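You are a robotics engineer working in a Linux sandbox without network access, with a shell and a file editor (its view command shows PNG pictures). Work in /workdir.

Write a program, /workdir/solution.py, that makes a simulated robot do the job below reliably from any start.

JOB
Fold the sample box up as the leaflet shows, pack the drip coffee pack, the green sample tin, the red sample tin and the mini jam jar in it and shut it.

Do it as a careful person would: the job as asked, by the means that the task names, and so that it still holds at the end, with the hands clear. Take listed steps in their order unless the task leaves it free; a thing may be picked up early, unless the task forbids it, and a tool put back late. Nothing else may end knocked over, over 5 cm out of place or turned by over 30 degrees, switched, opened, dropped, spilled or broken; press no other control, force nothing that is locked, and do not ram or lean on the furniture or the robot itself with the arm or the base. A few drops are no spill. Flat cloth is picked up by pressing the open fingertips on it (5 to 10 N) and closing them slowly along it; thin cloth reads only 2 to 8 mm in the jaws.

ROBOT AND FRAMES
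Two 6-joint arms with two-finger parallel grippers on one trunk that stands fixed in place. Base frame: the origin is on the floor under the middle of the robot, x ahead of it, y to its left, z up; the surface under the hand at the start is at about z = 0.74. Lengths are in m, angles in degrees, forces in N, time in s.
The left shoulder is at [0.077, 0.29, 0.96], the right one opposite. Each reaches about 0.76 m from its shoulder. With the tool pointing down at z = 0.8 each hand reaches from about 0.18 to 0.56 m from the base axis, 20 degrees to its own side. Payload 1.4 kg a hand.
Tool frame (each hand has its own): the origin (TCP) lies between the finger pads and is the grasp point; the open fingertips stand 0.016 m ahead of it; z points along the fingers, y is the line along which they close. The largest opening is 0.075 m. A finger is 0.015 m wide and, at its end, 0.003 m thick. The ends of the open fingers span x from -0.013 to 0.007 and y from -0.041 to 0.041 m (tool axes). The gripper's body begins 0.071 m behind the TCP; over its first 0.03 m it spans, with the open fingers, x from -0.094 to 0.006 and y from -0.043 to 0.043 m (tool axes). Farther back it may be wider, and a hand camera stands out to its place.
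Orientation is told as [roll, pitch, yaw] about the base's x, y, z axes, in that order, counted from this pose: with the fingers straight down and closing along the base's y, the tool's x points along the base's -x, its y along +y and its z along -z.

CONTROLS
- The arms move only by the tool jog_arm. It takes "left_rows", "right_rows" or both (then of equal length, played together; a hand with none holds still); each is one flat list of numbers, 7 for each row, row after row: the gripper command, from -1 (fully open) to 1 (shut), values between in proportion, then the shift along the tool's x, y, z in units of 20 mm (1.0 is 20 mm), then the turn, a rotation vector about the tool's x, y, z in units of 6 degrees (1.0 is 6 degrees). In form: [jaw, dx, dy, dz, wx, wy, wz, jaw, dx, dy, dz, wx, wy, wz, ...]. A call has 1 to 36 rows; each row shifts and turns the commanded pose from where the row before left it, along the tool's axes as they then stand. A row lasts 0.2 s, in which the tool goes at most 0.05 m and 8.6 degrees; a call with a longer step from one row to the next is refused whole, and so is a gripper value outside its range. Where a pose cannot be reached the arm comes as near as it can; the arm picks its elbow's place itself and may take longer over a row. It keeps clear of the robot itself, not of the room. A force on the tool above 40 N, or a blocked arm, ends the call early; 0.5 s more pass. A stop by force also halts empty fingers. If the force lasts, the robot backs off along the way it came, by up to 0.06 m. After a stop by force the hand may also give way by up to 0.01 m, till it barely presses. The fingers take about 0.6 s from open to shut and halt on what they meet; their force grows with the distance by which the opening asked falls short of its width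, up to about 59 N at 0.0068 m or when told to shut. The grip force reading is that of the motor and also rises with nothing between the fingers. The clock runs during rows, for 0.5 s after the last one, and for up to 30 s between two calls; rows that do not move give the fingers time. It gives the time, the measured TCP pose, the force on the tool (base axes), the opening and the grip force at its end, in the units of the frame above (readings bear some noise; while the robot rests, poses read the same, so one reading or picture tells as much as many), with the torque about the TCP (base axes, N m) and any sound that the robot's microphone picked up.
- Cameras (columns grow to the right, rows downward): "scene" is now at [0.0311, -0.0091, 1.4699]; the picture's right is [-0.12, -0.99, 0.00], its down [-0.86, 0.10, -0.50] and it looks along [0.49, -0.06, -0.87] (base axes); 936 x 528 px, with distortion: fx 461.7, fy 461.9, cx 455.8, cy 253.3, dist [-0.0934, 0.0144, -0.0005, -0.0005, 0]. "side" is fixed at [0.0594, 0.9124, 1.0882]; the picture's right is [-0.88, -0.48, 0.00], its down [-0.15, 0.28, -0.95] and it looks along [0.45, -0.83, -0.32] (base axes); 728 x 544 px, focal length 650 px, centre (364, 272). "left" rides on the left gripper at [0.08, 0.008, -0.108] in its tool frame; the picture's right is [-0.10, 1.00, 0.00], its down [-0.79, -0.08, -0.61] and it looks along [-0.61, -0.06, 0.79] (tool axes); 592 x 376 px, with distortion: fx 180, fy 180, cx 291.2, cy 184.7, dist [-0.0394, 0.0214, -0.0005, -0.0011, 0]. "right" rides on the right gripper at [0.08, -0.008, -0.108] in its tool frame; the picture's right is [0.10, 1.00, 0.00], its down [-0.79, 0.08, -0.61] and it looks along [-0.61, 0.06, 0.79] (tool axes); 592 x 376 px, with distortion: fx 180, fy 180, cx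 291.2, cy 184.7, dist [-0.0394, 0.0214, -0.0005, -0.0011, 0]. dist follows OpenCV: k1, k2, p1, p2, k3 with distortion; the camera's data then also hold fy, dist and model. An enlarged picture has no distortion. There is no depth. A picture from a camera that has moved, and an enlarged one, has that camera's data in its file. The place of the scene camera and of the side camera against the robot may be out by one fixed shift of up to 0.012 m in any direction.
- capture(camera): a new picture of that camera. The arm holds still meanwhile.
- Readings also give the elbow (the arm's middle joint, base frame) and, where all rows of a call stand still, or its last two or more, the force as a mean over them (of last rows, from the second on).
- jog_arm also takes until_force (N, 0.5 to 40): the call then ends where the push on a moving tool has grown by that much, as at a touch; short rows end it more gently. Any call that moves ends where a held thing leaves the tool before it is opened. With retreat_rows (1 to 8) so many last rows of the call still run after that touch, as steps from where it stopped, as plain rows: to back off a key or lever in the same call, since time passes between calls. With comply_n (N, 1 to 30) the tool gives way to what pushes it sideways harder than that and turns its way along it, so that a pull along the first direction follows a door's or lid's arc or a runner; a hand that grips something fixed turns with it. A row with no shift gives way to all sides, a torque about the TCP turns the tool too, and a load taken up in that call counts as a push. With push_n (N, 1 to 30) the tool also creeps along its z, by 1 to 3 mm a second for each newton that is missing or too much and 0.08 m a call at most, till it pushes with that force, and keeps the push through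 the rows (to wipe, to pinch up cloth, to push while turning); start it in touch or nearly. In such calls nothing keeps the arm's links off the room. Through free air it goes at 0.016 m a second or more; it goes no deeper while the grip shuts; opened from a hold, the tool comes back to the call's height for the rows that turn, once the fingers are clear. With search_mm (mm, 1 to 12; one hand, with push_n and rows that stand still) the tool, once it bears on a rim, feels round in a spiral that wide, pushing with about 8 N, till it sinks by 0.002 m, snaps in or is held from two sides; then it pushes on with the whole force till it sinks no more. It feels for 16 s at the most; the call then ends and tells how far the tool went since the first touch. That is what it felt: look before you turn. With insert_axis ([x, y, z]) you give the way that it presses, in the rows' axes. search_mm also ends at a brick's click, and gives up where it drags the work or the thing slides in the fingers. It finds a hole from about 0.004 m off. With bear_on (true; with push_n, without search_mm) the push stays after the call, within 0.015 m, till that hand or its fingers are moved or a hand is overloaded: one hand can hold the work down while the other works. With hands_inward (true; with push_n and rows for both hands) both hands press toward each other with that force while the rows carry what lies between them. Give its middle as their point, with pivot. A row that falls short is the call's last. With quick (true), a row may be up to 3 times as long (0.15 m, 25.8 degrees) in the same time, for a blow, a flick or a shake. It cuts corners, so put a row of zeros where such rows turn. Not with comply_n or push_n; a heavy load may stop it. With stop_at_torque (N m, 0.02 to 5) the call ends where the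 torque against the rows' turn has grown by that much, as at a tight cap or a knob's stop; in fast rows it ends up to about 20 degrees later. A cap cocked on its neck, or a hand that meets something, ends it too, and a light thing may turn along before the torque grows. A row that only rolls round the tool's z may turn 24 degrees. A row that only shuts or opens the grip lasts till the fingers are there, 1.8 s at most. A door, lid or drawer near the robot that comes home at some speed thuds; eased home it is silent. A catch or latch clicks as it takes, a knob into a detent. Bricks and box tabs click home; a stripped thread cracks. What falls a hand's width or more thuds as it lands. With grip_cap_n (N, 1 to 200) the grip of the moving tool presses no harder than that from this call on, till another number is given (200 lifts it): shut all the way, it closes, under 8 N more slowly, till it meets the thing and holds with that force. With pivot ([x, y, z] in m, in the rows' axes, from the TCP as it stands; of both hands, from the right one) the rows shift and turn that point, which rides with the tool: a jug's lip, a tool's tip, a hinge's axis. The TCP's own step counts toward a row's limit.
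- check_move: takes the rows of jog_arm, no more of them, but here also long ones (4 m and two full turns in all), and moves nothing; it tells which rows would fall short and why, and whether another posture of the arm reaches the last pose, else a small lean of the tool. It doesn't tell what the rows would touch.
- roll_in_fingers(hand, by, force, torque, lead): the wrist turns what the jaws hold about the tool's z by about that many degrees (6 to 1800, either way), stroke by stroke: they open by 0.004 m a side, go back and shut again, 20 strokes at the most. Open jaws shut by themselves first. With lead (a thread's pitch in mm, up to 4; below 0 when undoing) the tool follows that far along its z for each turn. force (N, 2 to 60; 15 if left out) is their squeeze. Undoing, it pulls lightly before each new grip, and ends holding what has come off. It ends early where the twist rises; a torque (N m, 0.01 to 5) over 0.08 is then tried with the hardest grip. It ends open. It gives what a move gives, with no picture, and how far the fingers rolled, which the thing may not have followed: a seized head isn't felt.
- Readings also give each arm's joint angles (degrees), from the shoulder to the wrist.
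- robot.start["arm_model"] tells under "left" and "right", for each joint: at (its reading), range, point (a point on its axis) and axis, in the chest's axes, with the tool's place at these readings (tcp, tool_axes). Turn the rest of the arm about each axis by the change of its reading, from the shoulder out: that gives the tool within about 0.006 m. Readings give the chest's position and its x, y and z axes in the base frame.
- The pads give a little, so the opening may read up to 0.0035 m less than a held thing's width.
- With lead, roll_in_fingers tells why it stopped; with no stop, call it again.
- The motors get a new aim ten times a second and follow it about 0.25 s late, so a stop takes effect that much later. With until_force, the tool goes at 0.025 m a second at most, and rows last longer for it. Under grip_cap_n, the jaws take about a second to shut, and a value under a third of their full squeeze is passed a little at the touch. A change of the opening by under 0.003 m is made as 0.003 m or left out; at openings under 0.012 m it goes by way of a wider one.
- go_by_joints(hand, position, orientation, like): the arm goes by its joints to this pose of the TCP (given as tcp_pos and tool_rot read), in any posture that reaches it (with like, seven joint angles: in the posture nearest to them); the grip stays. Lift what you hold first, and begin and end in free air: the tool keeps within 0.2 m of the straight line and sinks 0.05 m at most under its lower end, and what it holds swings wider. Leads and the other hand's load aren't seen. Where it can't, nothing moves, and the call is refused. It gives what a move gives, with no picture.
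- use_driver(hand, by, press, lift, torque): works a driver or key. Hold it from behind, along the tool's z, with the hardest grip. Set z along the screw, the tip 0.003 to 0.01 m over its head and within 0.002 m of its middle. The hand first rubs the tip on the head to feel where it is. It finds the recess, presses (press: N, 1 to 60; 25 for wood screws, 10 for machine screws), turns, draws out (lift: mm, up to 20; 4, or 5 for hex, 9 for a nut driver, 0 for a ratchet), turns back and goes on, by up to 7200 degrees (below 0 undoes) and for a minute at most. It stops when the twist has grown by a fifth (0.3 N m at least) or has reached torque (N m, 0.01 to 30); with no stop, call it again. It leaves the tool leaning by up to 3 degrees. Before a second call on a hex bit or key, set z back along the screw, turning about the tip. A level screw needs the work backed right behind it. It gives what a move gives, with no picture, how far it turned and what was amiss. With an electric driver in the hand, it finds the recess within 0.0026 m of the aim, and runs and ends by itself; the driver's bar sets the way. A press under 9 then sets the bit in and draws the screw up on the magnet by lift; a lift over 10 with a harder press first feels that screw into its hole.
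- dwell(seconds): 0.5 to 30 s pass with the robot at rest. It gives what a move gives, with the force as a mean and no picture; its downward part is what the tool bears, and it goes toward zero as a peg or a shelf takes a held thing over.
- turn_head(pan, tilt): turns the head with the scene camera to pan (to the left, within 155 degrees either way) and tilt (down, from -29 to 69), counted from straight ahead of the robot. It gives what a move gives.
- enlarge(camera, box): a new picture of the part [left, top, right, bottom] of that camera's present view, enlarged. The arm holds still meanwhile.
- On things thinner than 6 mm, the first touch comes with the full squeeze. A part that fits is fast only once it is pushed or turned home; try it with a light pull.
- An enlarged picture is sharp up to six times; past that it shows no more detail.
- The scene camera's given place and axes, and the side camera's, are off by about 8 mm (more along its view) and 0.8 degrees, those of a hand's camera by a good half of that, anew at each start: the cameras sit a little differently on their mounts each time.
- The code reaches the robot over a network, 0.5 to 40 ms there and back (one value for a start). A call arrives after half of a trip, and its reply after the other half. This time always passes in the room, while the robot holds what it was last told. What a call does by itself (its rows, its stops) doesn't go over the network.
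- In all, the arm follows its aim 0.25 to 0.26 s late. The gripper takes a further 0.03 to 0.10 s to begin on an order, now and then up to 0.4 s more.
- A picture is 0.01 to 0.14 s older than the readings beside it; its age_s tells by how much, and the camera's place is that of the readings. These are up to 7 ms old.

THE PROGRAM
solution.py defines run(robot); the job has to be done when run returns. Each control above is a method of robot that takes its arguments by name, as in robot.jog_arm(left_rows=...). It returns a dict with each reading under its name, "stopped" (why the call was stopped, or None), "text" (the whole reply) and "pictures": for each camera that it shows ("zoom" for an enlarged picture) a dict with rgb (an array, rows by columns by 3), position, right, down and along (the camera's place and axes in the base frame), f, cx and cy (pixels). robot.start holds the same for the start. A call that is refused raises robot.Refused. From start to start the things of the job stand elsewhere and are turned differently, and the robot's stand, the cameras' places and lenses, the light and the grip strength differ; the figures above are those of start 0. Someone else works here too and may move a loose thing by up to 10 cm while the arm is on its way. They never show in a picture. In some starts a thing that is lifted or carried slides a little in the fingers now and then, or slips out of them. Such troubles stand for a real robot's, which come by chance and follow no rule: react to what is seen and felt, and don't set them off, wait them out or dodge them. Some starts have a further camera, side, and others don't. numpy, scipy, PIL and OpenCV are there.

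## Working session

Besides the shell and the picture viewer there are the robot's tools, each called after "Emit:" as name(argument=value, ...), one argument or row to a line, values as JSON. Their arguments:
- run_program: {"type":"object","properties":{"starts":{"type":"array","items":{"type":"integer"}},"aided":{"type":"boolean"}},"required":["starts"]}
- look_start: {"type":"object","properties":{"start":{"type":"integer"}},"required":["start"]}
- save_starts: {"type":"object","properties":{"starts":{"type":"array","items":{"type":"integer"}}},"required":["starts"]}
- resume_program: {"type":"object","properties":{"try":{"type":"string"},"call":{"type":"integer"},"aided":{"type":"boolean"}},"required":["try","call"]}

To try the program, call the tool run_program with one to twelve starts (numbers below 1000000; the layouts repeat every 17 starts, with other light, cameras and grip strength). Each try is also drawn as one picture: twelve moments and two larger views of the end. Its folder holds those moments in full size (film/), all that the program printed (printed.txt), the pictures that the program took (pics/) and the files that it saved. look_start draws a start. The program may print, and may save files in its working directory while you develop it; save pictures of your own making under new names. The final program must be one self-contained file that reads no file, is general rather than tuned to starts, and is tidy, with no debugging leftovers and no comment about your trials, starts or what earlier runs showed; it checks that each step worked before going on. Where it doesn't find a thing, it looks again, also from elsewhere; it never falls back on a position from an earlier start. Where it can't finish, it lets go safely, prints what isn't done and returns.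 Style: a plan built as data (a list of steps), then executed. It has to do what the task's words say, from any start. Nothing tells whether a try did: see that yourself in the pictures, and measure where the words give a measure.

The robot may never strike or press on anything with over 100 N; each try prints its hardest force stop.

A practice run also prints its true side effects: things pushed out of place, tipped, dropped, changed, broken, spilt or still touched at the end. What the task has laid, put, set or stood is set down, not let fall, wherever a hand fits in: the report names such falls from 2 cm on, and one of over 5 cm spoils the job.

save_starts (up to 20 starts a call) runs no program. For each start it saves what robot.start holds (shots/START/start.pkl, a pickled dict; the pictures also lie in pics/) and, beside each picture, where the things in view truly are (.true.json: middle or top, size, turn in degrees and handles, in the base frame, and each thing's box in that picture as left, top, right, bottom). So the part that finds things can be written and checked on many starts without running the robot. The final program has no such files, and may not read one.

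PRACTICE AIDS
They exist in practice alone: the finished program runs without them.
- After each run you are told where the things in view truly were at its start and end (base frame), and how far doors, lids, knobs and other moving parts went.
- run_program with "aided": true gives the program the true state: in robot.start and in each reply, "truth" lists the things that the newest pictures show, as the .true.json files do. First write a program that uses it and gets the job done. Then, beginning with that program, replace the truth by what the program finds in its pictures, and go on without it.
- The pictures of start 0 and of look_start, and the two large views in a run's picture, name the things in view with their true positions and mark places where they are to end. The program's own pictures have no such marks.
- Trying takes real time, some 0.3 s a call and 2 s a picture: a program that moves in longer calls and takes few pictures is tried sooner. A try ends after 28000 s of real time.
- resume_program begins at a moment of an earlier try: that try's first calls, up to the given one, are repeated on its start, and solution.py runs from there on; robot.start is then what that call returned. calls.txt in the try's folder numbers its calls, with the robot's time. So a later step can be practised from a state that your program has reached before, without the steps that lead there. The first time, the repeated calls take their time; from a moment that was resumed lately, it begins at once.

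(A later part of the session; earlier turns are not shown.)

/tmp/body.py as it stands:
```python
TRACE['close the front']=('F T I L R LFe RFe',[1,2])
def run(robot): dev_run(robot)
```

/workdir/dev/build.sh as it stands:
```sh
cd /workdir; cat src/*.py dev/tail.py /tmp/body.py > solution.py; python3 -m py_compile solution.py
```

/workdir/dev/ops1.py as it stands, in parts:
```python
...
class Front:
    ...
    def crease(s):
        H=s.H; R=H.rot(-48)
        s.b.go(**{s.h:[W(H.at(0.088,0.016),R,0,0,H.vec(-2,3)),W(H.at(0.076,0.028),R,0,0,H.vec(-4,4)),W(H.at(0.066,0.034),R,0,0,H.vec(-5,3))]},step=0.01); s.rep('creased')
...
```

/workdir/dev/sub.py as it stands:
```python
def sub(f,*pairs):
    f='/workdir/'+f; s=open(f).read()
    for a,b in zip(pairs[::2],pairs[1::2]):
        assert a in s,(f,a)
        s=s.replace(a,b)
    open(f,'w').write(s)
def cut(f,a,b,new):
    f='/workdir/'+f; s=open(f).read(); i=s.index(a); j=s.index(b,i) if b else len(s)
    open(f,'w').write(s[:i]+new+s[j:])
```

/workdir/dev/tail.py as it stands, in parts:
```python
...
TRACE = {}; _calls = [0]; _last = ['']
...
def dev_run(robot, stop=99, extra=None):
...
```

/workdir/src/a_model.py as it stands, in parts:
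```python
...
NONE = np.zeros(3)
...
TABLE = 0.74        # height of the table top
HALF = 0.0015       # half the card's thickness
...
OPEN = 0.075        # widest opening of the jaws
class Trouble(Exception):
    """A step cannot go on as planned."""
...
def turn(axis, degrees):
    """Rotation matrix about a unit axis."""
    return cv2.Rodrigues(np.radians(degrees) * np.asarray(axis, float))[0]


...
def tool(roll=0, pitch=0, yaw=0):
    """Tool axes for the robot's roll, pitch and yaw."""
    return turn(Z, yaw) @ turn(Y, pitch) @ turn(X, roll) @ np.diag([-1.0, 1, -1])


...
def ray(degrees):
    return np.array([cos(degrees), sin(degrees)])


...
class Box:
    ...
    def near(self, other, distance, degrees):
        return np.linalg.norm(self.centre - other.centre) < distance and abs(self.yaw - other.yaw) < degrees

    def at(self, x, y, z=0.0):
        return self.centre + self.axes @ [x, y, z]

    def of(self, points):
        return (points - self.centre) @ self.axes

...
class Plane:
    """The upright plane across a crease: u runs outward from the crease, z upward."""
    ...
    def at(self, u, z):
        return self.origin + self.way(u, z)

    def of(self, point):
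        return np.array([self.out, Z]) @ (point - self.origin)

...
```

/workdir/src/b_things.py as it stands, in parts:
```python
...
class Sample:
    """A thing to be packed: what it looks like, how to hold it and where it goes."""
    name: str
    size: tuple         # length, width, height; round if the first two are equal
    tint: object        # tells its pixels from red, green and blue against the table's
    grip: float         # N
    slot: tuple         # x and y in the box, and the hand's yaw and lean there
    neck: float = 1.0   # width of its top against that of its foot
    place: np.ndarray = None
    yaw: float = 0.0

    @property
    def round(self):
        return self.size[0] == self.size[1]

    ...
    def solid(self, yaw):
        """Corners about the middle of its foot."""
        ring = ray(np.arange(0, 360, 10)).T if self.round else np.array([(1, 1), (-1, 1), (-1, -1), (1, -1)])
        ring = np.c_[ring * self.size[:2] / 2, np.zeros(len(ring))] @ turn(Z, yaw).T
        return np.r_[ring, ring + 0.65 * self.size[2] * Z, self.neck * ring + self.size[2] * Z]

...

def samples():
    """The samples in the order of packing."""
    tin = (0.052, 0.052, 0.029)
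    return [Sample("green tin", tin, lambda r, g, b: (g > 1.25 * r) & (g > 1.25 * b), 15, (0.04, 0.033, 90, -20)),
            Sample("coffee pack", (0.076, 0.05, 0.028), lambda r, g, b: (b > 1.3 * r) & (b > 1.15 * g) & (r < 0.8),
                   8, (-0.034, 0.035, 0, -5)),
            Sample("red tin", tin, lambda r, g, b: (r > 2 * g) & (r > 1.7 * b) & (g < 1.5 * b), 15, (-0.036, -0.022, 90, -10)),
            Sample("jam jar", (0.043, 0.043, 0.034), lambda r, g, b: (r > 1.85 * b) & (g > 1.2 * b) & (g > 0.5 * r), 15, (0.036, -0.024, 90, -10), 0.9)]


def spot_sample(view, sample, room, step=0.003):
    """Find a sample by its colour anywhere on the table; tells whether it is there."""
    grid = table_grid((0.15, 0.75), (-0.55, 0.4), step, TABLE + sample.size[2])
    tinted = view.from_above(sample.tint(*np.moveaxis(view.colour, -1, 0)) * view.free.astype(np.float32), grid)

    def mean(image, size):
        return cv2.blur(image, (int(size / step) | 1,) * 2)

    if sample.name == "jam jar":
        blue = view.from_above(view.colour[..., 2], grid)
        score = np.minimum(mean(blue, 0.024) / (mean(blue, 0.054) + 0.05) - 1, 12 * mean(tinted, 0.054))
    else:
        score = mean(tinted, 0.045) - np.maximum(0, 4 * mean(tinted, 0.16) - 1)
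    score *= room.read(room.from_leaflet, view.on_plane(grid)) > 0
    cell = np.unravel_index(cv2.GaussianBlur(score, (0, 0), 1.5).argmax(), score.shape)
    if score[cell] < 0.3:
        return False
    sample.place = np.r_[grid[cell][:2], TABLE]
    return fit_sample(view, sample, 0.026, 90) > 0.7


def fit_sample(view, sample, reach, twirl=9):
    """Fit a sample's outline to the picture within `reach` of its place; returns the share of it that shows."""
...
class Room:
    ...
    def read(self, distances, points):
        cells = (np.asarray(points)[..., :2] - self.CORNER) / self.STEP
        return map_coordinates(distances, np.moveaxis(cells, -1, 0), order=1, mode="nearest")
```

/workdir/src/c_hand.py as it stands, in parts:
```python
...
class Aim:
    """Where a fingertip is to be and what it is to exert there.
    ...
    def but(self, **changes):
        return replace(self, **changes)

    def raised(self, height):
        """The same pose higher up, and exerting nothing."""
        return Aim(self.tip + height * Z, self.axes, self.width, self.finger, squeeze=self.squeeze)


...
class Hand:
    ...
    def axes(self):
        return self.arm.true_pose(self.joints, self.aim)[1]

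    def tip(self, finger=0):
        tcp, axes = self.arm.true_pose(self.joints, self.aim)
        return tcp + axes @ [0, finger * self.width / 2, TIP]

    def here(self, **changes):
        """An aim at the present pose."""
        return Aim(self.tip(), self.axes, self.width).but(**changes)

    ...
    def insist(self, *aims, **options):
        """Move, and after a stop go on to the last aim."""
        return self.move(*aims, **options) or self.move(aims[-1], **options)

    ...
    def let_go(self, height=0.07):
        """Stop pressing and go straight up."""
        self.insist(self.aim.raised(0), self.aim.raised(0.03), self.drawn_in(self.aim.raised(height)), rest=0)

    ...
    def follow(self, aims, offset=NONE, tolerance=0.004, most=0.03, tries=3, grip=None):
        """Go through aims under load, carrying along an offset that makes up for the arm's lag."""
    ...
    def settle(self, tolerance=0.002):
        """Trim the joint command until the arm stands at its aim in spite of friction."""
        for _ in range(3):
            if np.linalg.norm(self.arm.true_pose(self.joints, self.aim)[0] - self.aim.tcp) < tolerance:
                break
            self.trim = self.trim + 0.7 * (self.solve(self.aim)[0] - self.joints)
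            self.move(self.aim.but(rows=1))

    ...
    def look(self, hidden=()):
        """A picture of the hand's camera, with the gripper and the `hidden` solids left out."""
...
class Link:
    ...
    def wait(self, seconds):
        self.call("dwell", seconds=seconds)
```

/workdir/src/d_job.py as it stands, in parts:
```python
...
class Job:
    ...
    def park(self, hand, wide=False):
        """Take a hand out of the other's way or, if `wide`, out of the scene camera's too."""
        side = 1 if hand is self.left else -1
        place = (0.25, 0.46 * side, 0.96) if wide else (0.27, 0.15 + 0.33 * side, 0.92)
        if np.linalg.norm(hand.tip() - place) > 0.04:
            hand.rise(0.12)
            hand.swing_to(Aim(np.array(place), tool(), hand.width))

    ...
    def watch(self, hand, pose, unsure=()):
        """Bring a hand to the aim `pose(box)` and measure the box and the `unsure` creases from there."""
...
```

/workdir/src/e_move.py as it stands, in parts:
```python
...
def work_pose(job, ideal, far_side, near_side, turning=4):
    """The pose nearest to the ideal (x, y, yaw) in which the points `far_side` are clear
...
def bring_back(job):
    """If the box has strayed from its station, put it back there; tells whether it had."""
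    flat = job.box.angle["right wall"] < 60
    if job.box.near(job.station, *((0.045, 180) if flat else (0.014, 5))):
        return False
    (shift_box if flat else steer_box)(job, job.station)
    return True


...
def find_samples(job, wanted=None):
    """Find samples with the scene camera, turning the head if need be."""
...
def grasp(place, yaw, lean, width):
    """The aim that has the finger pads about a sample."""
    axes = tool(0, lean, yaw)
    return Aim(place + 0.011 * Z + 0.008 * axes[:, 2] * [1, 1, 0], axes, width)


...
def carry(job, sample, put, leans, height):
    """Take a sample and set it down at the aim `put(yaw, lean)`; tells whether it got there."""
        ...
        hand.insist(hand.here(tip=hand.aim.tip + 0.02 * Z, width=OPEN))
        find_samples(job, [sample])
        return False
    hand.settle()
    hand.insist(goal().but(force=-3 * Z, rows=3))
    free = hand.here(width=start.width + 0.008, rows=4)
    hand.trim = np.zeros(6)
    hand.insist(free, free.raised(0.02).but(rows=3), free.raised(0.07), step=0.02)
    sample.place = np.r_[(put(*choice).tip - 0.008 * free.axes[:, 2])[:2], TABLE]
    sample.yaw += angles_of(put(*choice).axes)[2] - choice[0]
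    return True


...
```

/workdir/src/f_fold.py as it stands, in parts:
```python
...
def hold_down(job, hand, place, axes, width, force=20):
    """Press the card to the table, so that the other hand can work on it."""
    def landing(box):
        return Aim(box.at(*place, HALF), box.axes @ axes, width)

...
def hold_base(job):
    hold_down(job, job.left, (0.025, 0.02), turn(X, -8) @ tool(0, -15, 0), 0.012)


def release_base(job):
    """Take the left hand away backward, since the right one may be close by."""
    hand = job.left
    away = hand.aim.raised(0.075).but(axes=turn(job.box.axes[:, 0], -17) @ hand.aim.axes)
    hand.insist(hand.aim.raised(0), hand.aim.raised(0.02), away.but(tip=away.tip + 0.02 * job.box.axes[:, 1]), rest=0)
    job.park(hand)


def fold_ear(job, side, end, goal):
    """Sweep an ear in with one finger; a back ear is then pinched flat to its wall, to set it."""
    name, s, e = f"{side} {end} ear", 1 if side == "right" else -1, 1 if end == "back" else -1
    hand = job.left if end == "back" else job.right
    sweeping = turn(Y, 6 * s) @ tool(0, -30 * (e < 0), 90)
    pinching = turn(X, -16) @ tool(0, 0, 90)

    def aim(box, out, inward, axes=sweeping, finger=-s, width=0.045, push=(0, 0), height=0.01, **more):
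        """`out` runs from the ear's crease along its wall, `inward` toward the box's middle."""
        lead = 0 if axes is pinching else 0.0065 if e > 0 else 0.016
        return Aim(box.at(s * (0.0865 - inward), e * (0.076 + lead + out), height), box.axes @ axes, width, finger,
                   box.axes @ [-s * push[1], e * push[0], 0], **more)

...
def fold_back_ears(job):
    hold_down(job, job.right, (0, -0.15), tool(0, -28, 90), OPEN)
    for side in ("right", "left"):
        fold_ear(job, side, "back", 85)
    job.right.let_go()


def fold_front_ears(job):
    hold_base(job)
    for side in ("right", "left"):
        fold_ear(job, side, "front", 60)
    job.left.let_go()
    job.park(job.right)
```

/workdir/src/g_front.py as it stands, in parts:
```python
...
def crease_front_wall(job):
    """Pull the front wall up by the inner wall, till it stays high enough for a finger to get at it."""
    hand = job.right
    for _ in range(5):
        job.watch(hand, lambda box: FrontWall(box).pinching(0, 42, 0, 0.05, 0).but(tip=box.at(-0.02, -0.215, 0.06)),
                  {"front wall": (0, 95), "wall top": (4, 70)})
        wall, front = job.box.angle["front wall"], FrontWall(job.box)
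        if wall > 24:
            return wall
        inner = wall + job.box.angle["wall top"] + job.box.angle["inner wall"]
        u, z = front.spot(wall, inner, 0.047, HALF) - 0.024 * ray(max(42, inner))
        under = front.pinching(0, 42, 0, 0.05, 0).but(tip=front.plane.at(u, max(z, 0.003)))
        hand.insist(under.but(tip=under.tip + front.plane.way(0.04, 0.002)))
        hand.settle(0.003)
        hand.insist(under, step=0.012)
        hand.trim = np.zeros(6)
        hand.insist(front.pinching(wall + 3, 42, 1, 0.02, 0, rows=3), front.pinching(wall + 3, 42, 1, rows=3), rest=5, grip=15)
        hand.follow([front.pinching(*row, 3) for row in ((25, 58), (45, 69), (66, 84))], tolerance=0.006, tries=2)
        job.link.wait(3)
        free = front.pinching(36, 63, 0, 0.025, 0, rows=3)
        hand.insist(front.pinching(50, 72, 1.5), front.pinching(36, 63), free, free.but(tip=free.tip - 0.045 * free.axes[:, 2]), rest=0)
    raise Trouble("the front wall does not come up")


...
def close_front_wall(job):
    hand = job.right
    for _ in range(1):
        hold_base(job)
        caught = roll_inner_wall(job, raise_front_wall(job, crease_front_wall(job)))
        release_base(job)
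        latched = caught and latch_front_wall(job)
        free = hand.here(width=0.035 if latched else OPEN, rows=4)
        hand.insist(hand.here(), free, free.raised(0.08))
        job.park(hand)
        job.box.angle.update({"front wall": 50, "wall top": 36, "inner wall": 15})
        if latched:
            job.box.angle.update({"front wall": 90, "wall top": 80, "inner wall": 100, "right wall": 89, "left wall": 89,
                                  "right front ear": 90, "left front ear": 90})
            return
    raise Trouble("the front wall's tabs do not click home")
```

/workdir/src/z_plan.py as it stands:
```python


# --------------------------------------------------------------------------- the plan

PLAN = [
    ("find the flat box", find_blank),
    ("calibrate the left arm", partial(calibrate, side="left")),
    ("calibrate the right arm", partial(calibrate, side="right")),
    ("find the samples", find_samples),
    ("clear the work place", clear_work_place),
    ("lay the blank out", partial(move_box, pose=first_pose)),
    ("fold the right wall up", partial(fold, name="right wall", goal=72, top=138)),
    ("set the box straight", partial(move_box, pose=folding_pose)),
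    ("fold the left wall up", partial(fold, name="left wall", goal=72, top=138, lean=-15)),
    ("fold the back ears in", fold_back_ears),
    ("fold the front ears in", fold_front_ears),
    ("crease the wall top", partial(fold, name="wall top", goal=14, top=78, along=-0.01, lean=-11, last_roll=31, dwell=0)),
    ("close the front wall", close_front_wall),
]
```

```bash
cd /workdir; sed -n '60,124p' src/b_things.py; sed -n '1,135p' src/b_sight.py
```

```text
    else:
        score = mean(tinted, 0.045) - np.maximum(0, 4 * mean(tinted, 0.16) - 1)
    score *= room.read(room.from_leaflet, view.on_plane(grid)) > 0
    cell = np.unravel_index(cv2.GaussianBlur(score, (0, 0), 1.5).argmax(), score.shape)
    if score[cell] < 0.3:
        return False
    sample.place = np.r_[grid[cell][:2], TABLE]
    return fit_sample(view, sample, 0.026, 90) > 0.7


def fit_sample(view, sample, reach, twirl=9):
    """Fit a sample's outline to the picture within `reach` of its place; returns the share of it that shows."""
    shade = np.log(view.colour + 0.12)
    measures = [0.6 * shade.mean(-1), shade[..., 0] - shade[..., 2], shade[..., 0] + shade[..., 2] - 2 * shade[..., 1]]

    def contrast(yaw, shifts, blur, full):
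        corners = sample.solid(yaw) + sample.place
        order = cv2.convexHull(view.project(corners).astype(np.float32), returnPoints=False)[:, 0]
        loop = corners[np.r_[order, order[0]]]
        run = np.r_[0, np.linalg.norm(np.diff(view.project(loop), axis=0), axis=1).cumsum()]
        points = np.stack([np.interp(np.linspace(0, run[-1], 48, False), run, c) for c in loop.T], 1)
        pixels = view.project(points + shifts[:, None])
        across = blur * unit(np.roll(pixels, 1, 1) - np.roll(pixels, -1, 1))[..., ::-1] * [1, -1]
        change = np.linalg.norm([view.read(m, pixels + across) - view.read(m, pixels - across) for m in measures], axis=0)
        seen = view.read(view.free, pixels + across, 0) * view.read(view.free, pixels - across, 0)
        return (full(change) * seen).sum(1) / np.maximum(seen.sum(1), 30)

    scale = view.focal[0] / np.linalg.norm(sample.place - view.eye)
    for span, step, turns, notch in ((reach, 0.002, twirl, 4.5), (0.002, 0.0005, 3, 1)):
        offsets = np.arange(-span, span + step / 2, step)
        shifts = np.stack(np.meshgrid(offsets, offsets, [0.0]), -1).reshape(-1, 3)
        yaws = [sample.yaw] if sample.round else sample.yaw + np.arange(-turns, turns + 0.1, notch)
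        scores = np.array([contrast(yaw, shifts, max(1.5, step * scale), lambda c: np.tanh(c / 0.4)) for yaw in yaws])
        which, shift = np.unravel_index(scores.argmax(), scores.shape)
        sample.place, sample.yaw = sample.place + shifts[shift], yaws[which]
    return contrast(sample.yaw, NONE[None], max(2, 0.002 * scale), lambda c: c > 0.14)[0]


class Room:
    """What a scene picture tells of the table: how far places lie from its rim and from the leaflet."""
    STEP, CORNER = 0.005, np.array([0.0, -0.7])

    def __init__(self, view):
        grid = table_grid((0.0, 1.0), (-0.7, 0.8), self.STEP)
        bare, light, card = (view.from_above(np.float32(m), grid) for m in (view.bare, view.light, view.card))
        ahead = (grid[..., 0] > 0.45) & (np.abs(grid[..., 1] - 0.15) < 0.45)
        leaflet = self.largest(cv2.morphologyEx(np.uint8((light > 1.3) & (card < 0.5) & ahead), cv2.MORPH_CLOSE, np.ones((2, 2))))
        top = self.largest(cv2.morphologyEx(np.uint8((bare > 0.5) & (light > 0.7)), cv2.MORPH_OPEN, np.ones((5, 5))))
        self.from_leaflet, self.from_rim = self.distances(1 - leaflet), self.distances(top)

    @staticmethod
    def largest(mask):
        """The filled hull of a mask's largest patch."""
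        hull = np.zeros_like(mask)
        for patch in sorted(cv2.findContours(mask, cv2.RETR_EXTERNAL, cv2.CHAIN_APPROX_NONE)[0], key=cv2.contourArea)[-1:]:
            cv2.fillConvexPoly(hull, cv2.convexHull(patch), 1)
        return hull

    def distances(self, mask):
        inside, outside = (cv2.distanceTransform(m, cv2.DIST_L2, 5) for m in (mask, 1 - mask))
        return self.STEP * (np.minimum(inside, 999) - outside)

    def read(self, distances, points):
        cells = (np.asarray(points)[..., :2] - self.CORNER) / self.STEP
        return map_coordinates(distances, np.moveaxis(cells, -1, 0), order=1, mode="nearest")

# --------------------------------------------------------------------------- pictures

class View:
    """A picture, its camera, and colour measures that are taken against the table's."""

    def __init__(self, picture, table=None):
        self.rgb = cv2.GaussianBlur(np.asarray(picture["rgb"], np.float32), (0, 0), 0.7)
        self.eye = np.array(picture["position"], float)
        self.axes = Rotation.from_matrix(np.c_[picture["right"], picture["down"], picture["along"]]).as_matrix()
        self.focal = np.array([picture["f"], picture.get("fy", picture["f"])])
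        self.middle = np.array([picture["cx"], picture["cy"]]) - 0.5
        self.dist = picture.get("dist", np.zeros(5))
        self.size = np.array(self.rgb.shape[1::-1])
        self.free = np.ones(self.rgb.shape[:2], np.uint8)
        self.table = table
        self.sway = (0.001, 0.4)    # how far the camera may be from its pose, m and degrees

    def project(self, points):
        """Pixel places of points; those behind the camera fall far outside."""
        local = (np.asarray(points) - self.eye) @ self.axes
        depth = np.maximum(local[..., 2], 0.2 * np.linalg.norm(local, axis=-1))
        x, y = local[..., 0] / depth, local[..., 1] / depth
        k1, k2, p1, p2, k3 = self.dist
        r = x * x + y * y
        gain = 1 + r * (k1 + r * (k2 + r * k3))
        flat = np.stack([x * gain + 2 * p1 * x * y + p2 * (r + 2 * x * x),
                         y * gain + p1 * (r + 2 * y * y) + 2 * p2 * x * y], -1)
        return np.where((local[..., 2] < depth)[..., None], -9e3, flat * self.focal + self.middle)

    @staticmethod
    def read(image, pixels, order=1):
        return map_coordinates(image, [pixels[..., 1], pixels[..., 0]], order=order, cval=0)

    def hide(self, points, margin=7):
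        """Leave out the part of the picture that the hull of these points covers."""
        pixels = self.project(points)
        pixels = pixels[pixels[:, 0] > -9e3].round().astype(np.int32)
        if len(pixels):
            cv2.fillConvexPoly(self.free, cv2.convexHull(pixels), 0)
            cv2.polylines(self.free, [cv2.convexHull(pixels)], True, 0, 2 * margin)

    def classify(self):
        """Tell card, bare table, and ground (table or floor) apart."""
        if self.table is None:
            self.table = self.table_colour()
        self.colour = self.rgb / self.table.astype(np.float32)
        red, green, blue = np.moveaxis(self.colour, -1, 0)
        self.light = self.colour.mean(-1) + 0.02
        self.warm = np.minimum(red - blue, 2.6 * (red - green))
        hue = (red - blue) / self.light
        self.card = ((hue > 0.42) & (red - green > 0.17 * self.light) & (green > 1.08 * blue)
                     & (green > 0.5 * red) & (self.free > 0)).astype(np.uint8)
        self.bare = ((np.abs(hue) < 0.17) & (np.abs(red + blue - 2 * green) < 0.2 * self.light)
                     & (self.light > 0.5) & (self.light < 1.42) & (self.free > 0)).astype(np.uint8)
        floor = (np.abs(red - green) < 0.12 * self.light) & (self.light > 0.3) & (self.light < 1.42)
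        self.ground = (self.bare | floor & (self.free > 0)).astype(np.uint8)
        return self

    def table_colour(self):
        """The commonest bluish grey on the table top before the robot."""
        pixels = self.project(table_grid((0.28, 0.55), (-0.35, 0.55), 0.006)).reshape(-1, 2)
        pixels = pixels[self.read(self.free, pixels, 0) > 0].round().astype(int)
        colours = self.rgb[pixels[:, 1], pixels[:, 0]] + 1
        tones = np.log(np.c_[colours[:, 0] / colours[:, 2], colours.mean(1) ** 0.25])
        usable = (tones[:, 0] < 0.12) & (colours.mean(1) > 0.45 * np.percentile(colours.mean(1), 80))
        colours, tones = colours[usable], tones[usable]
        if len(colours) < 50:
            raise Trouble("the table is not in view")
        near = np.abs(tones[::max(1, len(tones) // 300), None] - tones).max(-1) < 0.04
        return np.median(colours[near[near.sum(1).argmax()]], 0)

    def from_above(self, image, grid):
        pixels = self.project(grid).astype(np.float32)
        return cv2.remap(image, pixels[..., 0], pixels[..., 1], cv2.INTER_LINEAR)

    def on_plane(self, points, height=TABLE):
        """Where points appear on a level plane."""
        return self.eye + (points - self.eye) * ((height - self.eye[2]) / (points[..., 2:] - self.eye[2]))

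    def nudge(self, shift, spin):
        self.eye = self.eye + shift
        self.axes = twist(spin) @ self.axes


def table_grid(xs, ys, step, height=TABLE):
    return np.stack(np.meshgrid(np.arange(*xs, step), np.arange(*ys, step), [height], indexing="ij"), -1)[:, :, 0]


class Edges:
    """The edges of the box model that a view should show, and the picture across them."""

    def __init__(self, view, box, ignore=()):
        self.view, self.frames = view, box.frames()
        keep = ~np.isin(RIM[0], [NAMES.index(n) for n in ignore])
        index, place, normal = (a[keep] for a in RIM)
        axes, shift = self.frames[0][index], self.frames[1][index]
        place = np.einsum("nij,nj->ni", axes, place) + shift
        normal = np.einsum("nij,nj->ni", axes, normal)
        sight = unit(view.eye - place)
        face = axes[:, :, 2] * np.sign(dot(axes[:, :, 2], sight))[:, None]
        tangent = np.cross(face, normal)
        away = unit(np.cross(tangent, sight))
        away *= np.sign(dot(away, normal))[:, None]
        before, _ = first_hit(self.frames, view.eye, place - 0.003 * normal + HALF * face, index)
        behind, other = first_hit(self.frames, view.eye, place + 0.004 * away, index)
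        level = np.abs(dot(self.frames[0][other, :, 2], face)) > 0.95
        place = place + HALF * face * (dot(normal, sight) < 0)[:, None]
        pixel = view.project(place)
        along = view.project(place + 0.001 * tangent) - pixel
        across = unit(along)[:, ::-1] * [1, -1]
        across *= np.sign(dot(across, view.project(place + 0.001 * away) - pixel))[:, None]
        keep = ((before > 0) & (behind > -0.008) & ~(level & (behind < 0.012))
                & (view.read(view.free, pixel + 4 * across, 0) > 0) & (view.read(view.free, pixel - 4 * across, 0) > 0))
        self.index, self.place, self.pixel, self.across = index[keep], place[keep], pixel[keep], across[keep]
        self.outer = np.isinf(behind[keep])
        self.weight = np.clip(np.linalg.norm(along[keep], axis=1) / 0.7, 0.05, 1)

    def strength(self, reach):
        """How much the picture looks like each edge, at half-pixel offsets across it."""
        view = self.view
        offsets = np.arange(-reach - 3, reach + 3.1, 0.5)
        line = self.pixel[:, None] + offsets[:, None] * self.across[:, None]
        side = 1.8 * self.across[:, None, ::-1] * [1, -1]
        warm = sum(view.read(view.warm, line + k * side) for k in (-1, 0, 1)) / 3
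        card, ground = view.read(view.card, line, 0), view.read(view.ground, line, 0)
        inner, outer = warm[:, 3:-9], warm[:, 9:-3]
        contrast = (inner - outer) / (np.maximum(np.maximum(inner, outer), 0) + 0.12)
        to_ground = contrast * (card[:, :-12] | card[:, 3:-9] | card[:, 5:-7]) * ground[:, 12:]
        to_card = 1.6 * np.abs(contrast) * card[:, :-12] * card[:, 12:]
        known = (card | ground)[:, [len(offsets) // 2 - 6, len(offsets) // 2 + 6]].all(1)
        return offsets[6:-6], np.where(self.outer[:, None], to_ground, to_card), known

    def match(self, reach):
        """Offset in pixels of the likeliest edge for each point, and whether there is one."""
```

```bash
cd /workdir; for n in 083 084 085 086 087; do d=$(ls -d runs/${n}*); echo "### $d"; ls $d | tr '\n' ' '; echo; done; for n in 085 087; do d=$(ls -d runs/${n}*); cat $d/log.txt 2>/dev/null | cut -c1-140 | sed 's/  */ /g' | head -34; done;  sed -n '/^def run/,$p' runs/085*/solution.py
```

```text
### runs/083_start12
calls.txt film film.png log.txt pics printed.txt rec.pkl solution.py 
### runs/084_start12
calls.txt film film.png log.txt pics printed.txt rec.pkl solution.py 
### runs/085_start12
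calls.txt film film.png log.txt pics printed.txt rec.pkl solution.py 
### runs/086_start12
calls.txt film film.png log.txt pics printed.txt rec.pkl solution.py 
### runs/087_start12
calls.txt film film.png log.txt pics printed.txt rec.pkl solution.py 
resumed /workdir/runs/084_start12/rec.pkl (0.0, 78)
jump left [-1.4 0.5 -0.2] [-0.1 -0.1 0.2 0.1 0.3 -0. ]
680 pinched [212. 21.] [210. 22.] [-6. 4.] 2 0.382 0.056 y-15 t0 L=89 R=89 LBe=92 RBe=94 B=0 Lid=-0 Fl=62 LW=86 RW=72
681 12.0 [207. 60.] [205. 61.] [-2. -2.] 2 0.381 0.056 y-14 t0 L=89 R=89 LBe=92 RBe=94 B=0 Lid=6 Fl=51 LW=86 RW=72
682 25.0 [189. 103.] [187. 104.] [ 0. -4.] 2 0.381 0.056 y-14 t0 L=89 R=89 LBe=92 RBe=94 B=0 Lid=12 Fl=43 LW=86 RW=72
683 37.0 [163. 140.] [160. 141.] [ 1. -4.] 2 0.381 0.056 y-14 t1 L=89 R=89 LBe=92 RBe=94 B=0 Lid=13 Fl=42 LW=86 RW=72
684 50.0 [127. 173.] [125. 173.] [ 4. -2.] 2 0.381 0.056 y-14 t0 L=89 R=89 LBe=92 RBe=94 B=0 Lid=14 Fl=43 LW=86 RW=72
685 62.0 [ 88. 196.] [ 85. 195.] [4. 1.] 2 0.381 0.056 y-14 t0 L=89 R=89 LBe=92 RBe=94 B=0 Lid=14 Fl=42 LW=86 RW=72
688 held [ 87. 196.] [ 85. 195.] [3. 1.] 2 0.381 0.056 y-14 t0 L=89 R=89 LBe=92 RBe=94 B=0 Lid=13 Fl=42 LW=86 RW=72
692 off [233. 163.] [177. 182.] [-1. 0.] 60 0.383 0.057 y-15 t0 L=89 R=89 LBe=92 RBe=94 B=0 Lid=13 Fl=43 LW=86 RW=72
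jump left [-1.2 0.6 -2. ] [-0. -0.3 0.7 -0.7 0.5 0.3]
693 rest [293. 119.] [247. 157.] [ 0. -2.] 60 0.383 0.057 y-15 t0 L=89 R=89 LBe=92 RBe=94 B=0 Lid=13 Fl=43 LW=86 RW=72
695 under [180. 11.] [165. 29.] [ 0. -2.] 24 0.383 0.057 y-15 t0 L=89 R=89 LBe=92 RBe=94 B=0 Lid=0 Fl=43 LW=86 RW=72
697 (10, 22) [154. 63.] [154. 63.] [-4. 4.] 0 0.383 0.057 y-15 t0 L=89 R=89 LBe=92 RBe=94 B=0 Lid=2 Fl=43 LW=86 RW=72
 B 28
698 (15, 32) [127. 91.] [127. 91.] [-2. 2.] 0 0.383 0.057 y-15 t0 L=89 R=89 LBe=92 RBe=94 B=0 Lid=4 Fl=43 LW=86 RW=72
 B 38
699 (27, 35) [ 88. 109.] [ 88. 109.] [-4. 4.] 0 0.383 0.057 y-15 t0 L=89 R=89 LBe=92 RBe=94 B=0 Lid=7 Fl=43 LW=86 RW=72
 B 48
700 (42, 36) [ 51. 103.] [ 51. 103.] [-3. 6.] 0 0.383 0.057 y-15 t0 L=89 R=89 LBe=92 RBe=94 B=62 Lid=8 Fl=43 LW=86 RW=72
 B 62
701 (58, 34) [23. 88.] [23. 88.] [-5. 5.] 0 0.383 0.057 y-15 t0 L=89 R=89 LBe=92 RBe=94 B=76 Lid=8 Fl=43 LW=86 RW=72
 B 76
702 (75, 32) [ 1. 83.] [ 1. 83.] [-5. 0.] 0 0.383 0.057 y-15 t0 L=89 R=89 LBe=92 RBe=94 B=90 Lid=6 Fl=43 LW=86 RW=72
 B 91
703 (90, 32) [-4. 77.] [-4. 77.] [12. -5.] 0 0.383 0.055 y-15 t0 L=89 R=89 LBe=94 RBe=94 B=91 Lid=11 Fl=43 LW=86 RW=72
 B 91
711 released [-17. 77.] [-17. 77.] [-1. -5.] 0 0.372 0.023 y-13 t0 L=89 R=89 LBe=95 RBe=94 B=79 Lid=3 Fl=43 LW=86 RW=72
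 B 79
712 (90, 34) [-38. 102.] [-38. 102.] [-1. -8.] 0 0.366 -0.007 y-11 t0 L=89 R=89 LBe=95 RBe=94 B=76 Lid=3 Fl=41 LW=86 RW=72
 B 76
713 (90, 40) [-65. 123.] [-65. 123.] [ 0. -10.] 0 0.363 -0.023 y-9 t0 L=89 R=89 LBe=95 RBe=94 B=82 Lid=4 Fl=41 LW=86 RW=72
 B 82
714 (90, 50) [-78. 117.] [-78. 117.] [ 1. -3.] 0 0.363 -0.023 y-9 t0 L=89 R=89 LBe=95 RBe=94 B=88 Lid=4 Fl=41 LW=86 RW=72
resumed /workdir/runs/082_start12/rec.pkl (0.0, 0)
under [-70. 94.] right [-68. 69.] [90.6, 61.6, 71.9, 90.5, 86.9] 0.381 0.038 y-19 t0 F=90
up [-70. 94.] right [-74. 82.] [90.6, 61.6, 71.9, 90.5, 86.9] 0.381 0.038 y-19 t0 F=90
up [-70. 94.] right [-83. 93.] [90.6, 61.5, 57.1, 90.5, 86.9] 0.381 0.038 y-19 t0 F=90
up [-70. 94.] right [-89. 106.] [90.6, 61.5, 37.0, 90.5, 86.9] 0.381 0.038 y-19 t0 F=90
up [-70. 94.] right [-89. 114.] [90.6, 61.4, 26.1, 90.5, 86.9] 0.381 0.038 y-19 t0 F=90
unbent [-70. 94.] right [-121. 92.] [90.6, 61.5, 55.7, 90.5, 86.9] 0.381 0.038 y-19 t0 F=90
ready [-79. 85.] right [-122. 92.] [90.6, 68.2, 55.7, 90.5, 87.1] 0.380 0.034 y-19 t0 F=90
pushed [-79. 86.] right [-90. 91.] [90.6, 68.2, 55.7, 90.5, 87.1] 0.380 0.034 y-19 t0 F=90
pushed [-79. 86.] right [-83. 84.] [90.6, 68.3, 72.9, 90.5, 87.1] 0.380 0.034 y-19 t0 F=90
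pushed [-79. 86.] right [-76. 79.] [90.6, 68.3, 91.5, 90.5, 87.1] 0.380 0.034 y-19 t0 F=90
pushed [-79. 86.] right [-72. 78.] [90.5, 68.4, 100.9, 90.5, 87.1] 0.380 0.034 y-19 t0 F=90
73 [-80. 78.] right [-73. 69.] [89.1, 75.8, 100.3, 90.5, 87.3] 0.380 0.034 y-19 t0 F=90
79 [-82. 68.] right [-74. 61.] [87.8, 84.2, 93.1, 90.5, 87.5] 0.380 0.034 y-19 t0 F=90
out [-82. 69.] right [-159. 98.] [87.7, 84.3, 92.7, 90.5, 87.5] 0.380 0.034 y-19 t0 F=90
(85, 3.5) [-90. 58.] right [-159. 98.] [90.6, 88.7, 91.6, 90.5, 87.7] 0.380 0.033 y-19 t0 F=90
(90, 6) [-91. 53.] right [-159. 98.] [90.6, 92.0, 88.4, 90.5, 87.9] 0.380 0.033 y-19 t0 F=90
(90, 12) [-91. 52.] right [-159. 98.] [90.6, 92.0, 88.4, 90.5, 87.9] 0.380 0.033 y-19 t0 F=90
held [-91. 52.] right [-159. 98.] [90.6, 92.0, 88.4, 90.5, 87.9] 0.380 0.033 y-19 t0 F=90
off [-98. 171.] right [-159. 98.] [90.6, 92.0, 88.4, 90.5, 87.9] 0.380 0.033 y-19 t0 F=90
later [-98. 171.] right [-159. 98.] [90.6, 92.0, 88.4, 90.5, 87.9] 0.380 0.033 y-19 t0 F=90
def run(robot):
    b=Rig(robot,'/workdir/runs/021_start12/cal.pkl'); s=Lid(b); h='left'; w=s.push(None); V=lambda d:np.array(cs(d))
    P=b.tip('right'); R=b.pose('right')[1]
    s.lift(0)
    def est():
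        t=b.truth['lid']; c,Rb=b.box(); p=Rb.T@(np.array(t['centre'])-c); L=b.ang('Lid')
        return min(range(-5,100),key=lambda B:np.linalg.norm([0.079,0]+0.0505*V(B)+0.074*V(B+L)-p[1:]))
    b.jump(h,W(s.at(0.27,0.14),s.rot(-40,-28),0.004)); b.cap('scene'); s.rep('rest')
    b.go(left=[W(s.at(0.26,0.08),s.rot(-48,-28),0),W(s.at(0.22,0.03),s.rot(-48,-28),0),w(5,15,0.12,-48,0,0.022)]); s.rep('under')
    for v in [(10,22,.118,-50,1.5,.012),(15,32,.11,-52,1.7,.004),(27,35,.095,-54,2),(42,36,.065,-54,2.7),(58,34,.04,-52,3.3),(75,32,.035,-48,3.5),(90,32,.035,-45,3.8)]:
        b.go(left=[w(*v)],rest=1); s.rep(v[:2]); print('   B',est())
    b.note(robot.dwell(seconds=4))
    b.go(right=[W(P,R,0),W(P,R,0.025,n=3),W(P+0.055*Z,R,0.025),W(P+0.065*Z-0.08*s.u,R,0.004)]); s.rep('released'); print('   B',est())
    for v in [(90,34,.07,-42,2.2),(90,40,.105,-40,1.6),(90,50,.105,-35,1.6),(90,60,.105,-30,1.7),(90,66,.1,-28,1.7)]:
        b.go(left=[w(*v)],rest=1); s.rep(v[:2]); print('   B',est())
    b.cap('side'); b.cap('scene'); b.cap('right')
```

```bash
cd /workdir; cat > src/h_lid.py <<'EOF'


# ---------------------------------------------------------------------------- packing

def packing_pose(job):
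    """Where the lid's edges are folded and the box is packed."""
    corners = [(0.137, 0.145), (0.137, 0.265), (0.07, 0.325), (0.09, 0.0)]
    return work_pose(job, (0.385, 0.06, -15), corners, (-0.0815, 0.205))


def is_packed(job, sample):
    """Whether the right hand's camera shows the sample standing in its place in the box."""
    x, y, yaw, leans = sample.slot
    if np.abs(job.box.of(sample.place)[:2]).max() > 0.08:
        return False
    job.watch(job.right, lambda box: grasp(box.at(x, y, HALF), box.yaw + yaw, leans[0], 0.06).raised(0.075))
    sample.place = job.box.at(x, y, HALF)
    if fit_sample(job.look(job.right), sample, 0.02) > 0.7:
        corners = job.box.of(sample.solid(sample.yaw) + sample.place)
        return bool((np.abs(corners[:, :2] - (0, 0.003)) < (0.079, 0.066)).all())
    find_samples(job, [sample])
    return False


def pack(job, name):
    """Put a sample in its place in the box."""
    sample = next(sample for sample in job.samples if sample.name == name)
    x, y, yaw, leans = sample.slot

    def put(_, lean):
        return grasp(job.box.at(x, y, HALF), job.box.yaw + yaw, lean, OPEN)

    job.park(job.left)
    for _ in range(6):
        if is_packed(job, sample):
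            return
        if not job.box.near(job.station, 0.014, 5):
            job.park(job.right)
            bring_back(job)
            job.park(job.left)
        carry(job, sample, put, leans, 0.072)
    raise Trouble(f"the {name} does not get into the box")


# ---------------------------------------------------------------------------- the lid

class Lid:
    """Aims about the lid, for the angles `back` of the back wall and `lid` of the lid's own crease."""

    def __init__(self, box, along=0.0):
        self.plane = Plane(box, "back wall", along)

    @staticmethod
    def spot(back, lid, reach, gap=0.0):
        """A place on the lid's outer face."""
        return 0.0505 * ray(back) + reach * ray(back + lid) - gap * ray(back + lid + 90)

    def pinching(self, back, lid, pull=0, reach=0.021, width=0.003, squeeze=OPEN, **more):
        """The flap lies between the left hand's fingers."""
        plane, total = self.plane, back + lid
        flap = total + np.interp(total, (0, 30), (58, 45))
        return Aim(plane.at(*self.spot(back, lid, 0.1483) + reach * ray(flap)), plane.axes(flap - 90, -min(28, 12 + 0.3 * total)),
                   width, 0, plane.way(*pull * ray(total + 60)), squeeze=squeeze, **more)

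    def pushing(self, back, lid, reach, tilt, push, gap=0.003):
        """The left hand's closed fingers push the lid."""
        plane = self.plane
        return Aim(plane.at(*self.spot(back, lid, reach, gap)), plane.axes(-tilt, np.interp(tilt, (15, 30), (-15, -28))), 0, 0,
                   plane.way(*push * ray(back + lid + 90)))

    def tucking(self, back, lid, flap, gap=0.004):
        """The right hand's closed fingers push the flap in."""
        plane, way = self.plane, back + lid + flap
        return Aim(plane.at(*self.spot(back, lid, 0.1483) + 0.031 * ray(way) - gap * ray(way + 90)), plane.axes(50, -10), 0, 0,
                   plane.way(*np.clip((flap - 50) / 30, 0, 2) * ray(way + 90)))


def look_at_lid(job):
    """Measure the lid from behind; returns the angles of its two creases."""
    job.watch(job.left, lambda box: Lid(box).pushing(20, 0, 0.22, 40, 0), {"back wall": (0, 95), "lid": (0, 95)})
    return job.box.angle["back wall"], job.box.angle["lid"]


def hold_box(job):
    """Hold the box down by a tin in it, leaning out of the lid's way."""
    tin = next(sample for sample in job.samples if sample.name == "green tin")
    hold_down(job, job.right, (*tin.slot[:2], HALF + tin.size[2]), turn(X, 45) @ tool(0, -10, 0), 0, 11)


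def crease_back_wall(job):
    """Pull the lid up by its flap, till it stays high enough for a finger to get under it."""
    hand = job.left
    for _ in range(5):
        back, lid = look_at_lid(job)
        if back + lid > 22:
            return back, lid
        aims = Lid(job.box)
        hand.insist(aims.pinching(back, lid, 0, 0.065, 0.03, 0))
        hand.settle(0.003)
        hand.insist(aims.pinching(back, lid, 0, 0.021, 0.03, 0), step=0.015)
        hand.settle(0.003)
        hand.insist(aims.pinching(back, lid, rows=3), rest=5, grip=12)
        hand.trim = np.zeros(6)
        hand.insist(*[aims.pinching(angle, 5, 2) for angle in np.linspace(back + 8, 65, 6)], step=0.025)
        job.link.wait(4)
        free = partial(aims.pinching, 30, 3, 0, width=0.06, squeeze=0)
        hand.insist(aims.pinching(50, 4, 1), aims.pinching(34, 3), free(rows=3), free(reach=0.085), rest=0)
        job.box.angle["back wall"] = 32
    raise Trouble("the back wall does not come up")


def swing_lid(job, back, lid):
    """Push the back wall up and the lid over, till the flap hangs above the front wall."""
    hand, aims = job.left, Lid(job.box)
    under = aims.pushing(back, lid, 0.115, 48, 0, 0.05)
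    under.tip[2] = max(under.tip[2], TABLE + 0.02)
    hand.insist(under.but(tip=under.tip + aims.plane.way(0.06, 0)), under)
    hand.trim = np.zeros(6)
    raising = [(15, 25, 0.11, 52, 1.5), (30, 25, 0.095, 54, 2), (46, 25, 0.07, 54, 2.5), (62, 25, 0.045, 52, 3.2),
               (78, 22, 0.04, 48, 3.5), (90, 18, 0.04, 45, 3.5)]
    hand.insist(*[aims.pushing(*row) for row in raising if row[0] + row[1] > back + lid + 5], step=0.025)
    job.link.wait(4)
    offset = hand.follow([aims.pushing(90, angle, reach, 42, push) for angle, reach, push in
                          ((14, 0.075, 2.5), (16, 0.125, 2), (26, 0.128, 2.2), (34, 0.125, 1.8))], tolerance=0.005, most=0.015, tries=2)
    job.link.wait(3)
    held = job.right.aim.raised(0)
    job.right.insist(held, held.but(tip=held.tip - 0.05 * held.axes[:, 2]), held.but(tip=held.tip + aims.plane.way(-0.12, 0.06)), rest=0)
    return hand.follow([aims.pushing(90, *row, 1.7) for row in ((45, 0.118, 38), (56, 0.108, 34), (66, 0.097, 30))],
                       offset, 0.003, 0.015, tries=2)


def tuck_flap(job, offset):
    """Guide the flap in behind the front wall as the lid comes down."""
    left, right, pushing = job.left, job.right, Lid(job.box).pushing
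    job.box.angle.update({"back wall": 90, "lid": 66})
    job.watch(right, lambda box: Lid(box, -0.01).tucking(90, 66, 50).but(tip=box.at(-0.01, -0.15, 0.1)),
              {"back wall": (70, 94), "lid": (40, 90), "flap": (15, 110)})
    back, lid, flap = (job.box.angle[name] for name in ("back wall", "lid", "flap"))
    tucking, ahead = Lid(job.box, -0.01).tucking, back + lid - 156
    right.insist(tucking(back, lid, flap, 0.03), tucking(back, lid, flap, 0.012))
    right.settle(0.003)
    right.trim = np.zeros(6)
    lead = right.follow([tucking(back, lid, angle) for angle in np.linspace(min(flap + 10, 100), 106, 4)], tolerance=0.003, most=0.012, tries=2)
    for angle in (72, 78):
        offset = left.follow([pushing(90, angle - ahead, 0.095, 30, 2)], offset, 0.003, 0.015, tries=2)
        if angle < 75:
            right.follow([tucking(back, 90 + angle - back, 108)], lead, 0.003, 0.012, tries=2)
    away = right.here()
    right.insist(*[away.but(tip=away.tip + Lid(job.box).plane.way(u, z)) for u, z in ((-0.02, 0.004), (-0.09, 0.04))], rest=0)


def shut_lid(job):
    hand = job.left
    for _ in range(5):
        job.park(job.right)
        hold_box(job)
        tuck_flap(job, swing_lid(job, *crease_back_wall(job)))
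        aims = Lid(job.box)
        hand.insist(*[aims.pushing(90, angle, 0.11, 15, push).but(rows=3) for angle, push in ((84, 3), (90, 6), (90, 11))])
        job.link.wait(10)
        hand.insist(*[aims.pushing(90, angle, 0.11, tilt, 0) for angle, tilt in ((90, 15), (75, 22), (55, 32), (30, 42), (0, 45))],
                    aims.pushing(50, 0, 0.17, 45, 0), rest=0)
        job.link.wait(3)
        job.box.angle.update({"back wall": 90, "lid": 90, "flap": 90})
        job.watch(job.right, lambda box: Lid(box).tucking(90, 66, 50).but(tip=box.at(0, -0.16, 0.1)), {"back wall": (30, 94), "lid": (20, 94)})
        if min(job.box.angle["back wall"], job.box.angle["lid"]) > 85:
            return
        job.box.angle["flap"] = 55
    raise Trouble("the lid does not stay shut")
EOF
cat > /tmp/e.py <<'EOF'
exec(open('/workdir/dev/sub.py').read())
cut('src/b_things.py','def samples():','def spot_sample','''def samples():
    tin, upright = (0.052, 0.052, 0.029), (-10, -20, 0, -30)
    return [Sample("coffee pack", (0.076, 0.05, 0.028), lambda r, g, b: (b > 1.3 * r) & (b > 1.15 * g) & (r < 0.8),
                   8, (-0.033, 0.035, 0, upright)),
            Sample("green tin", tin, lambda r, g, b: (g > 1.25 * r) & (g > 1.25 * b), 15, (-0.035, -0.025, 90, upright)),
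            Sample("red tin", tin, lambda r, g, b: (r > 2 * g) & (r > 1.7 * b) & (g < 1.5 * b), 15, (0.035, -0.025, 90, upright)),
            Sample("jam jar", (0.043, 0.043, 0.034), lambda r, g, b: (r > 1.85 * b) & (g > 1.2 * b) & (g > 0.5 * r),
                   15, (0.041, 0.035, 90, (-20, -30)), 0.9)]


''')
sub('src/b_things.py',"and the hand's yaw and lean there","the hand's yaw there and the leans that it may have")
sub('src/e_move.py','''    sample.place = np.r_[(put(*choice).tip - 0.008 * free.axes[:, 2])[:2], TABLE]
''','''    sample.place = put(*choice).tip - grasp(NONE, 0, 0, 0).tip - 0.008 * free.axes[:, 2] * [1, 1, 0]
''','''    if job.box.near(job.station, *((0.045, 180) if flat else (0.014, 5))):
''','''    if job.box.near(job.station, *((0.045, 180) if flat else (0.014, 5))) or job.box.angle["back wall"] + job.box.angle["lid"] > 15:
''')
f='src/f_fold.py'
sub(f,'Aim(box.at(*place, HALF), box.axes @ axes, width)','Aim(box.at(*place), box.axes @ axes, width)',
 '(0.025, 0.02), turn','(0.025, 0.02, HALF), turn',
 '''    hold_down(job, job.right, (0, -0.15), tool(0, -28, 90), OPEN)
''','''    hold_down(job, job.right, (0, -0.15 if job.box.angle["front wall"] < 20 else -0.035, HALF), tool(0, -28, 90), OPEN)
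''','''    job.right.let_go()

''','''    job.right.let_go()


def check_back_ears(job):
    """Fold the back ears in again if a hand has pushed them out, for they would stop the back wall."""
    ears = dict.fromkeys(("left back ear", "right back ear"), (60, 112))
    job.watch(job.left, lambda box: Aim(box.at(0, 0.11, 0.085), box.axes @ tool(0, 0, 90)), ears)
    if min(job.box.angle[name] for name in ears) < 85:
        fold_back_ears(job)
        job.park(job.right)

''')
cut(f,'def release_base','def fold_ear','')
sub('src/g_front.py','        release_base(job)\n','        job.left.let_go()\n        job.park(job.left)\n','for _ in range(1):\n        hold_base','for _ in range(5):\n        hold_base')
sub('src/z_plan.py','''close_front_wall),
''','''close_front_wall),
    ("set the box for packing", partial(move_box, pose=packing_pose)),
    ("check the back ears", check_back_ears),
    ("fold the flap up", partial(fold, name="flap", goal=40, top=100, lean=-10)),
    ("fold the right wing up", partial(fold, name="right wing", goal=83, top=150)),
    ("fold the left wing up", partial(fold, name="left wing", goal=83, top=150, lean=-15)),
    ("pack the coffee pack", partial(pack, name="coffee pack")),
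    ("pack the green tin", partial(pack, name="green tin")),
    ("pack the red tin", partial(pack, name="red tin")),
    ("pack the jam jar", partial(pack, name="jam jar")),
    ("shut the lid", shut_lid),
''')
open('/tmp/body.py','w').write('''
TRACE['shut the lid']=('B Lid Fl',[1,2])
def run(robot): dev_run(robot)
''')
EOF
python3 /tmp/e.py && sh dev/build.sh && echo ok; cat dev/dry.py | head -50
```

```text
ok
# dry run: kinematics only, pictures faked; catches exceptions, unreachable aims and deck conflicts
import sys,glob,pickle,traceback
for f in sorted(glob.glob('/workdir/src/*.py')): exec(compile(open(f).read(),f,'exec'))
exec(open('/workdir/dev/vt.py').read().split("np.set_print")[0].split('\n')[0]); exec('def things'+open('/workdir/dev/vt.py').read().split('def things')[1].split('exec(')[0])
np.set_printoptions(precision=3,suppress=True,linewidth=200)
class R:
    Refused=KeyboardInterrupt
    def __init__(s,i):
        s.start=pickle.load(open(f'/workdir/shots/{i}/start.pkl','rb')); s.s={k:v for k,v in s.start.items() if k!='pictures'}; s.arm={h:Arm(s.start,h) for h in HANDS}; s.t=0
        s.c={h:(np.array(s.s[h+'_tcp_pos']),tool(*s.s[h+'_tool_rot'])) for h in HANDS}
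    def put(s,h,p,A,q=None):
        H=getattr(J,h); q,e=s.arm[h].inverse(p,A,H.joints if q is None else q); s.c[h]=p,A
        x,_,z=(p+BULK@A.T).T; where=[f.name for f in traceback.extract_stack()][2:-4]
        if e>0.003 or ((x<0.175)&(z<0.865)).any(): print('  !',h,where,'miss %.3f'%e,'x %.3f'%x.min(),q.round())
        s.s[h+'_joint angles']=np.insert(q,2,0); s.s[h+'_tcp_pos']=p; s.s[h+'_tool_rot']=angles_of(A)
    def out(s): return {**s.s,'stopped':None,'text':'heard: click','time_s':s.t}
    def jog_arm(s,grip_cap_n=None,**k):
        for h in HANDS:
            if h+'_rows' not in k: continue
            p,A=s.c[h]; rows=np.reshape(k[h+'_rows'],(-1,7)); s.t+=0.5+0.2*len(rows)
            for r in rows: p=p+A@r[1:4]*0.02; A=A@twist(np.radians(r[4:]*6))
            s.put(h,p,A); H=getattr(J,h); s.s[h+'_opening']=H.aim.width
            q=H.solve(H.aim.raised(0))[0]; s.s[h+'_joint angles']=np.insert(q,2,0)
        return s.out()
    def go_by_joints(s,hand,position,orientation,like): s.t+=2.5; s.put(hand,np.array(position),tool(*orientation),np.array(like)[JOINTS]); return s.out()
    def dwell(s,seconds): s.t+=seconds; return s.out()
    def turn_head(s,**k): return s.out()
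class V: pass
Job.look=lambda s,h:V(); Job.overview=lambda s:V()
def fit_box(view,box,unsure,reach=0):
    b=box.copy()
    for n in unsure: b.angle[n]=min(b.angle[n]+(30 if seen.get(n) else 0),unsure[n][1],100) if b.angle[n]>=unsure[n][0] else np.mean(unsure[n]); seen[n]=1
    return b
fit_sample=lambda *a:1; spot_sample=lambda *a:True
import os; os.chdir('/tmp'); exec(open('/workdir/dev/tail.py').read()); np.set_printoptions(precision=3)
for i in map(int,sys.argv[1:]):
    rb=R(i); J=_J[0]=Job(rb); _note({'truth':things(i)}); T=things(i); tb=[t for t in T if t['name']=='sample box'][0]; J.box=Box(tb['centre'],tb['yaw']); seen={}; J.pan=8
    v=View(rb.start['pictures']['scene']).classify(); J.room=Room(v); J.room.from_rim=J.room.from_rim*0+0.1
    for s in J.samples:
        t=[t for t in T if t['name'].split()[-1]==s.name.split()[-1]][-1 if 'red' in s.name else 0]; s.place=np.r_[t['centre'][:2],TABLE]; s.yaw=t['yaw']
    for name,f in PLAN[3:]:
        try: f(J)
        except Trouble as e: print('  trouble',name,e,[f.name for f in traceback.extract_tb(e.__traceback__)][1:])
        if name in ('lay the blank out','set the box straight'): print(i,J.box.centre[:2],round(J.box.yaw),*[s.place[:2] for s in J.samples])
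    print('  t=%.0f'%rb.t)
```

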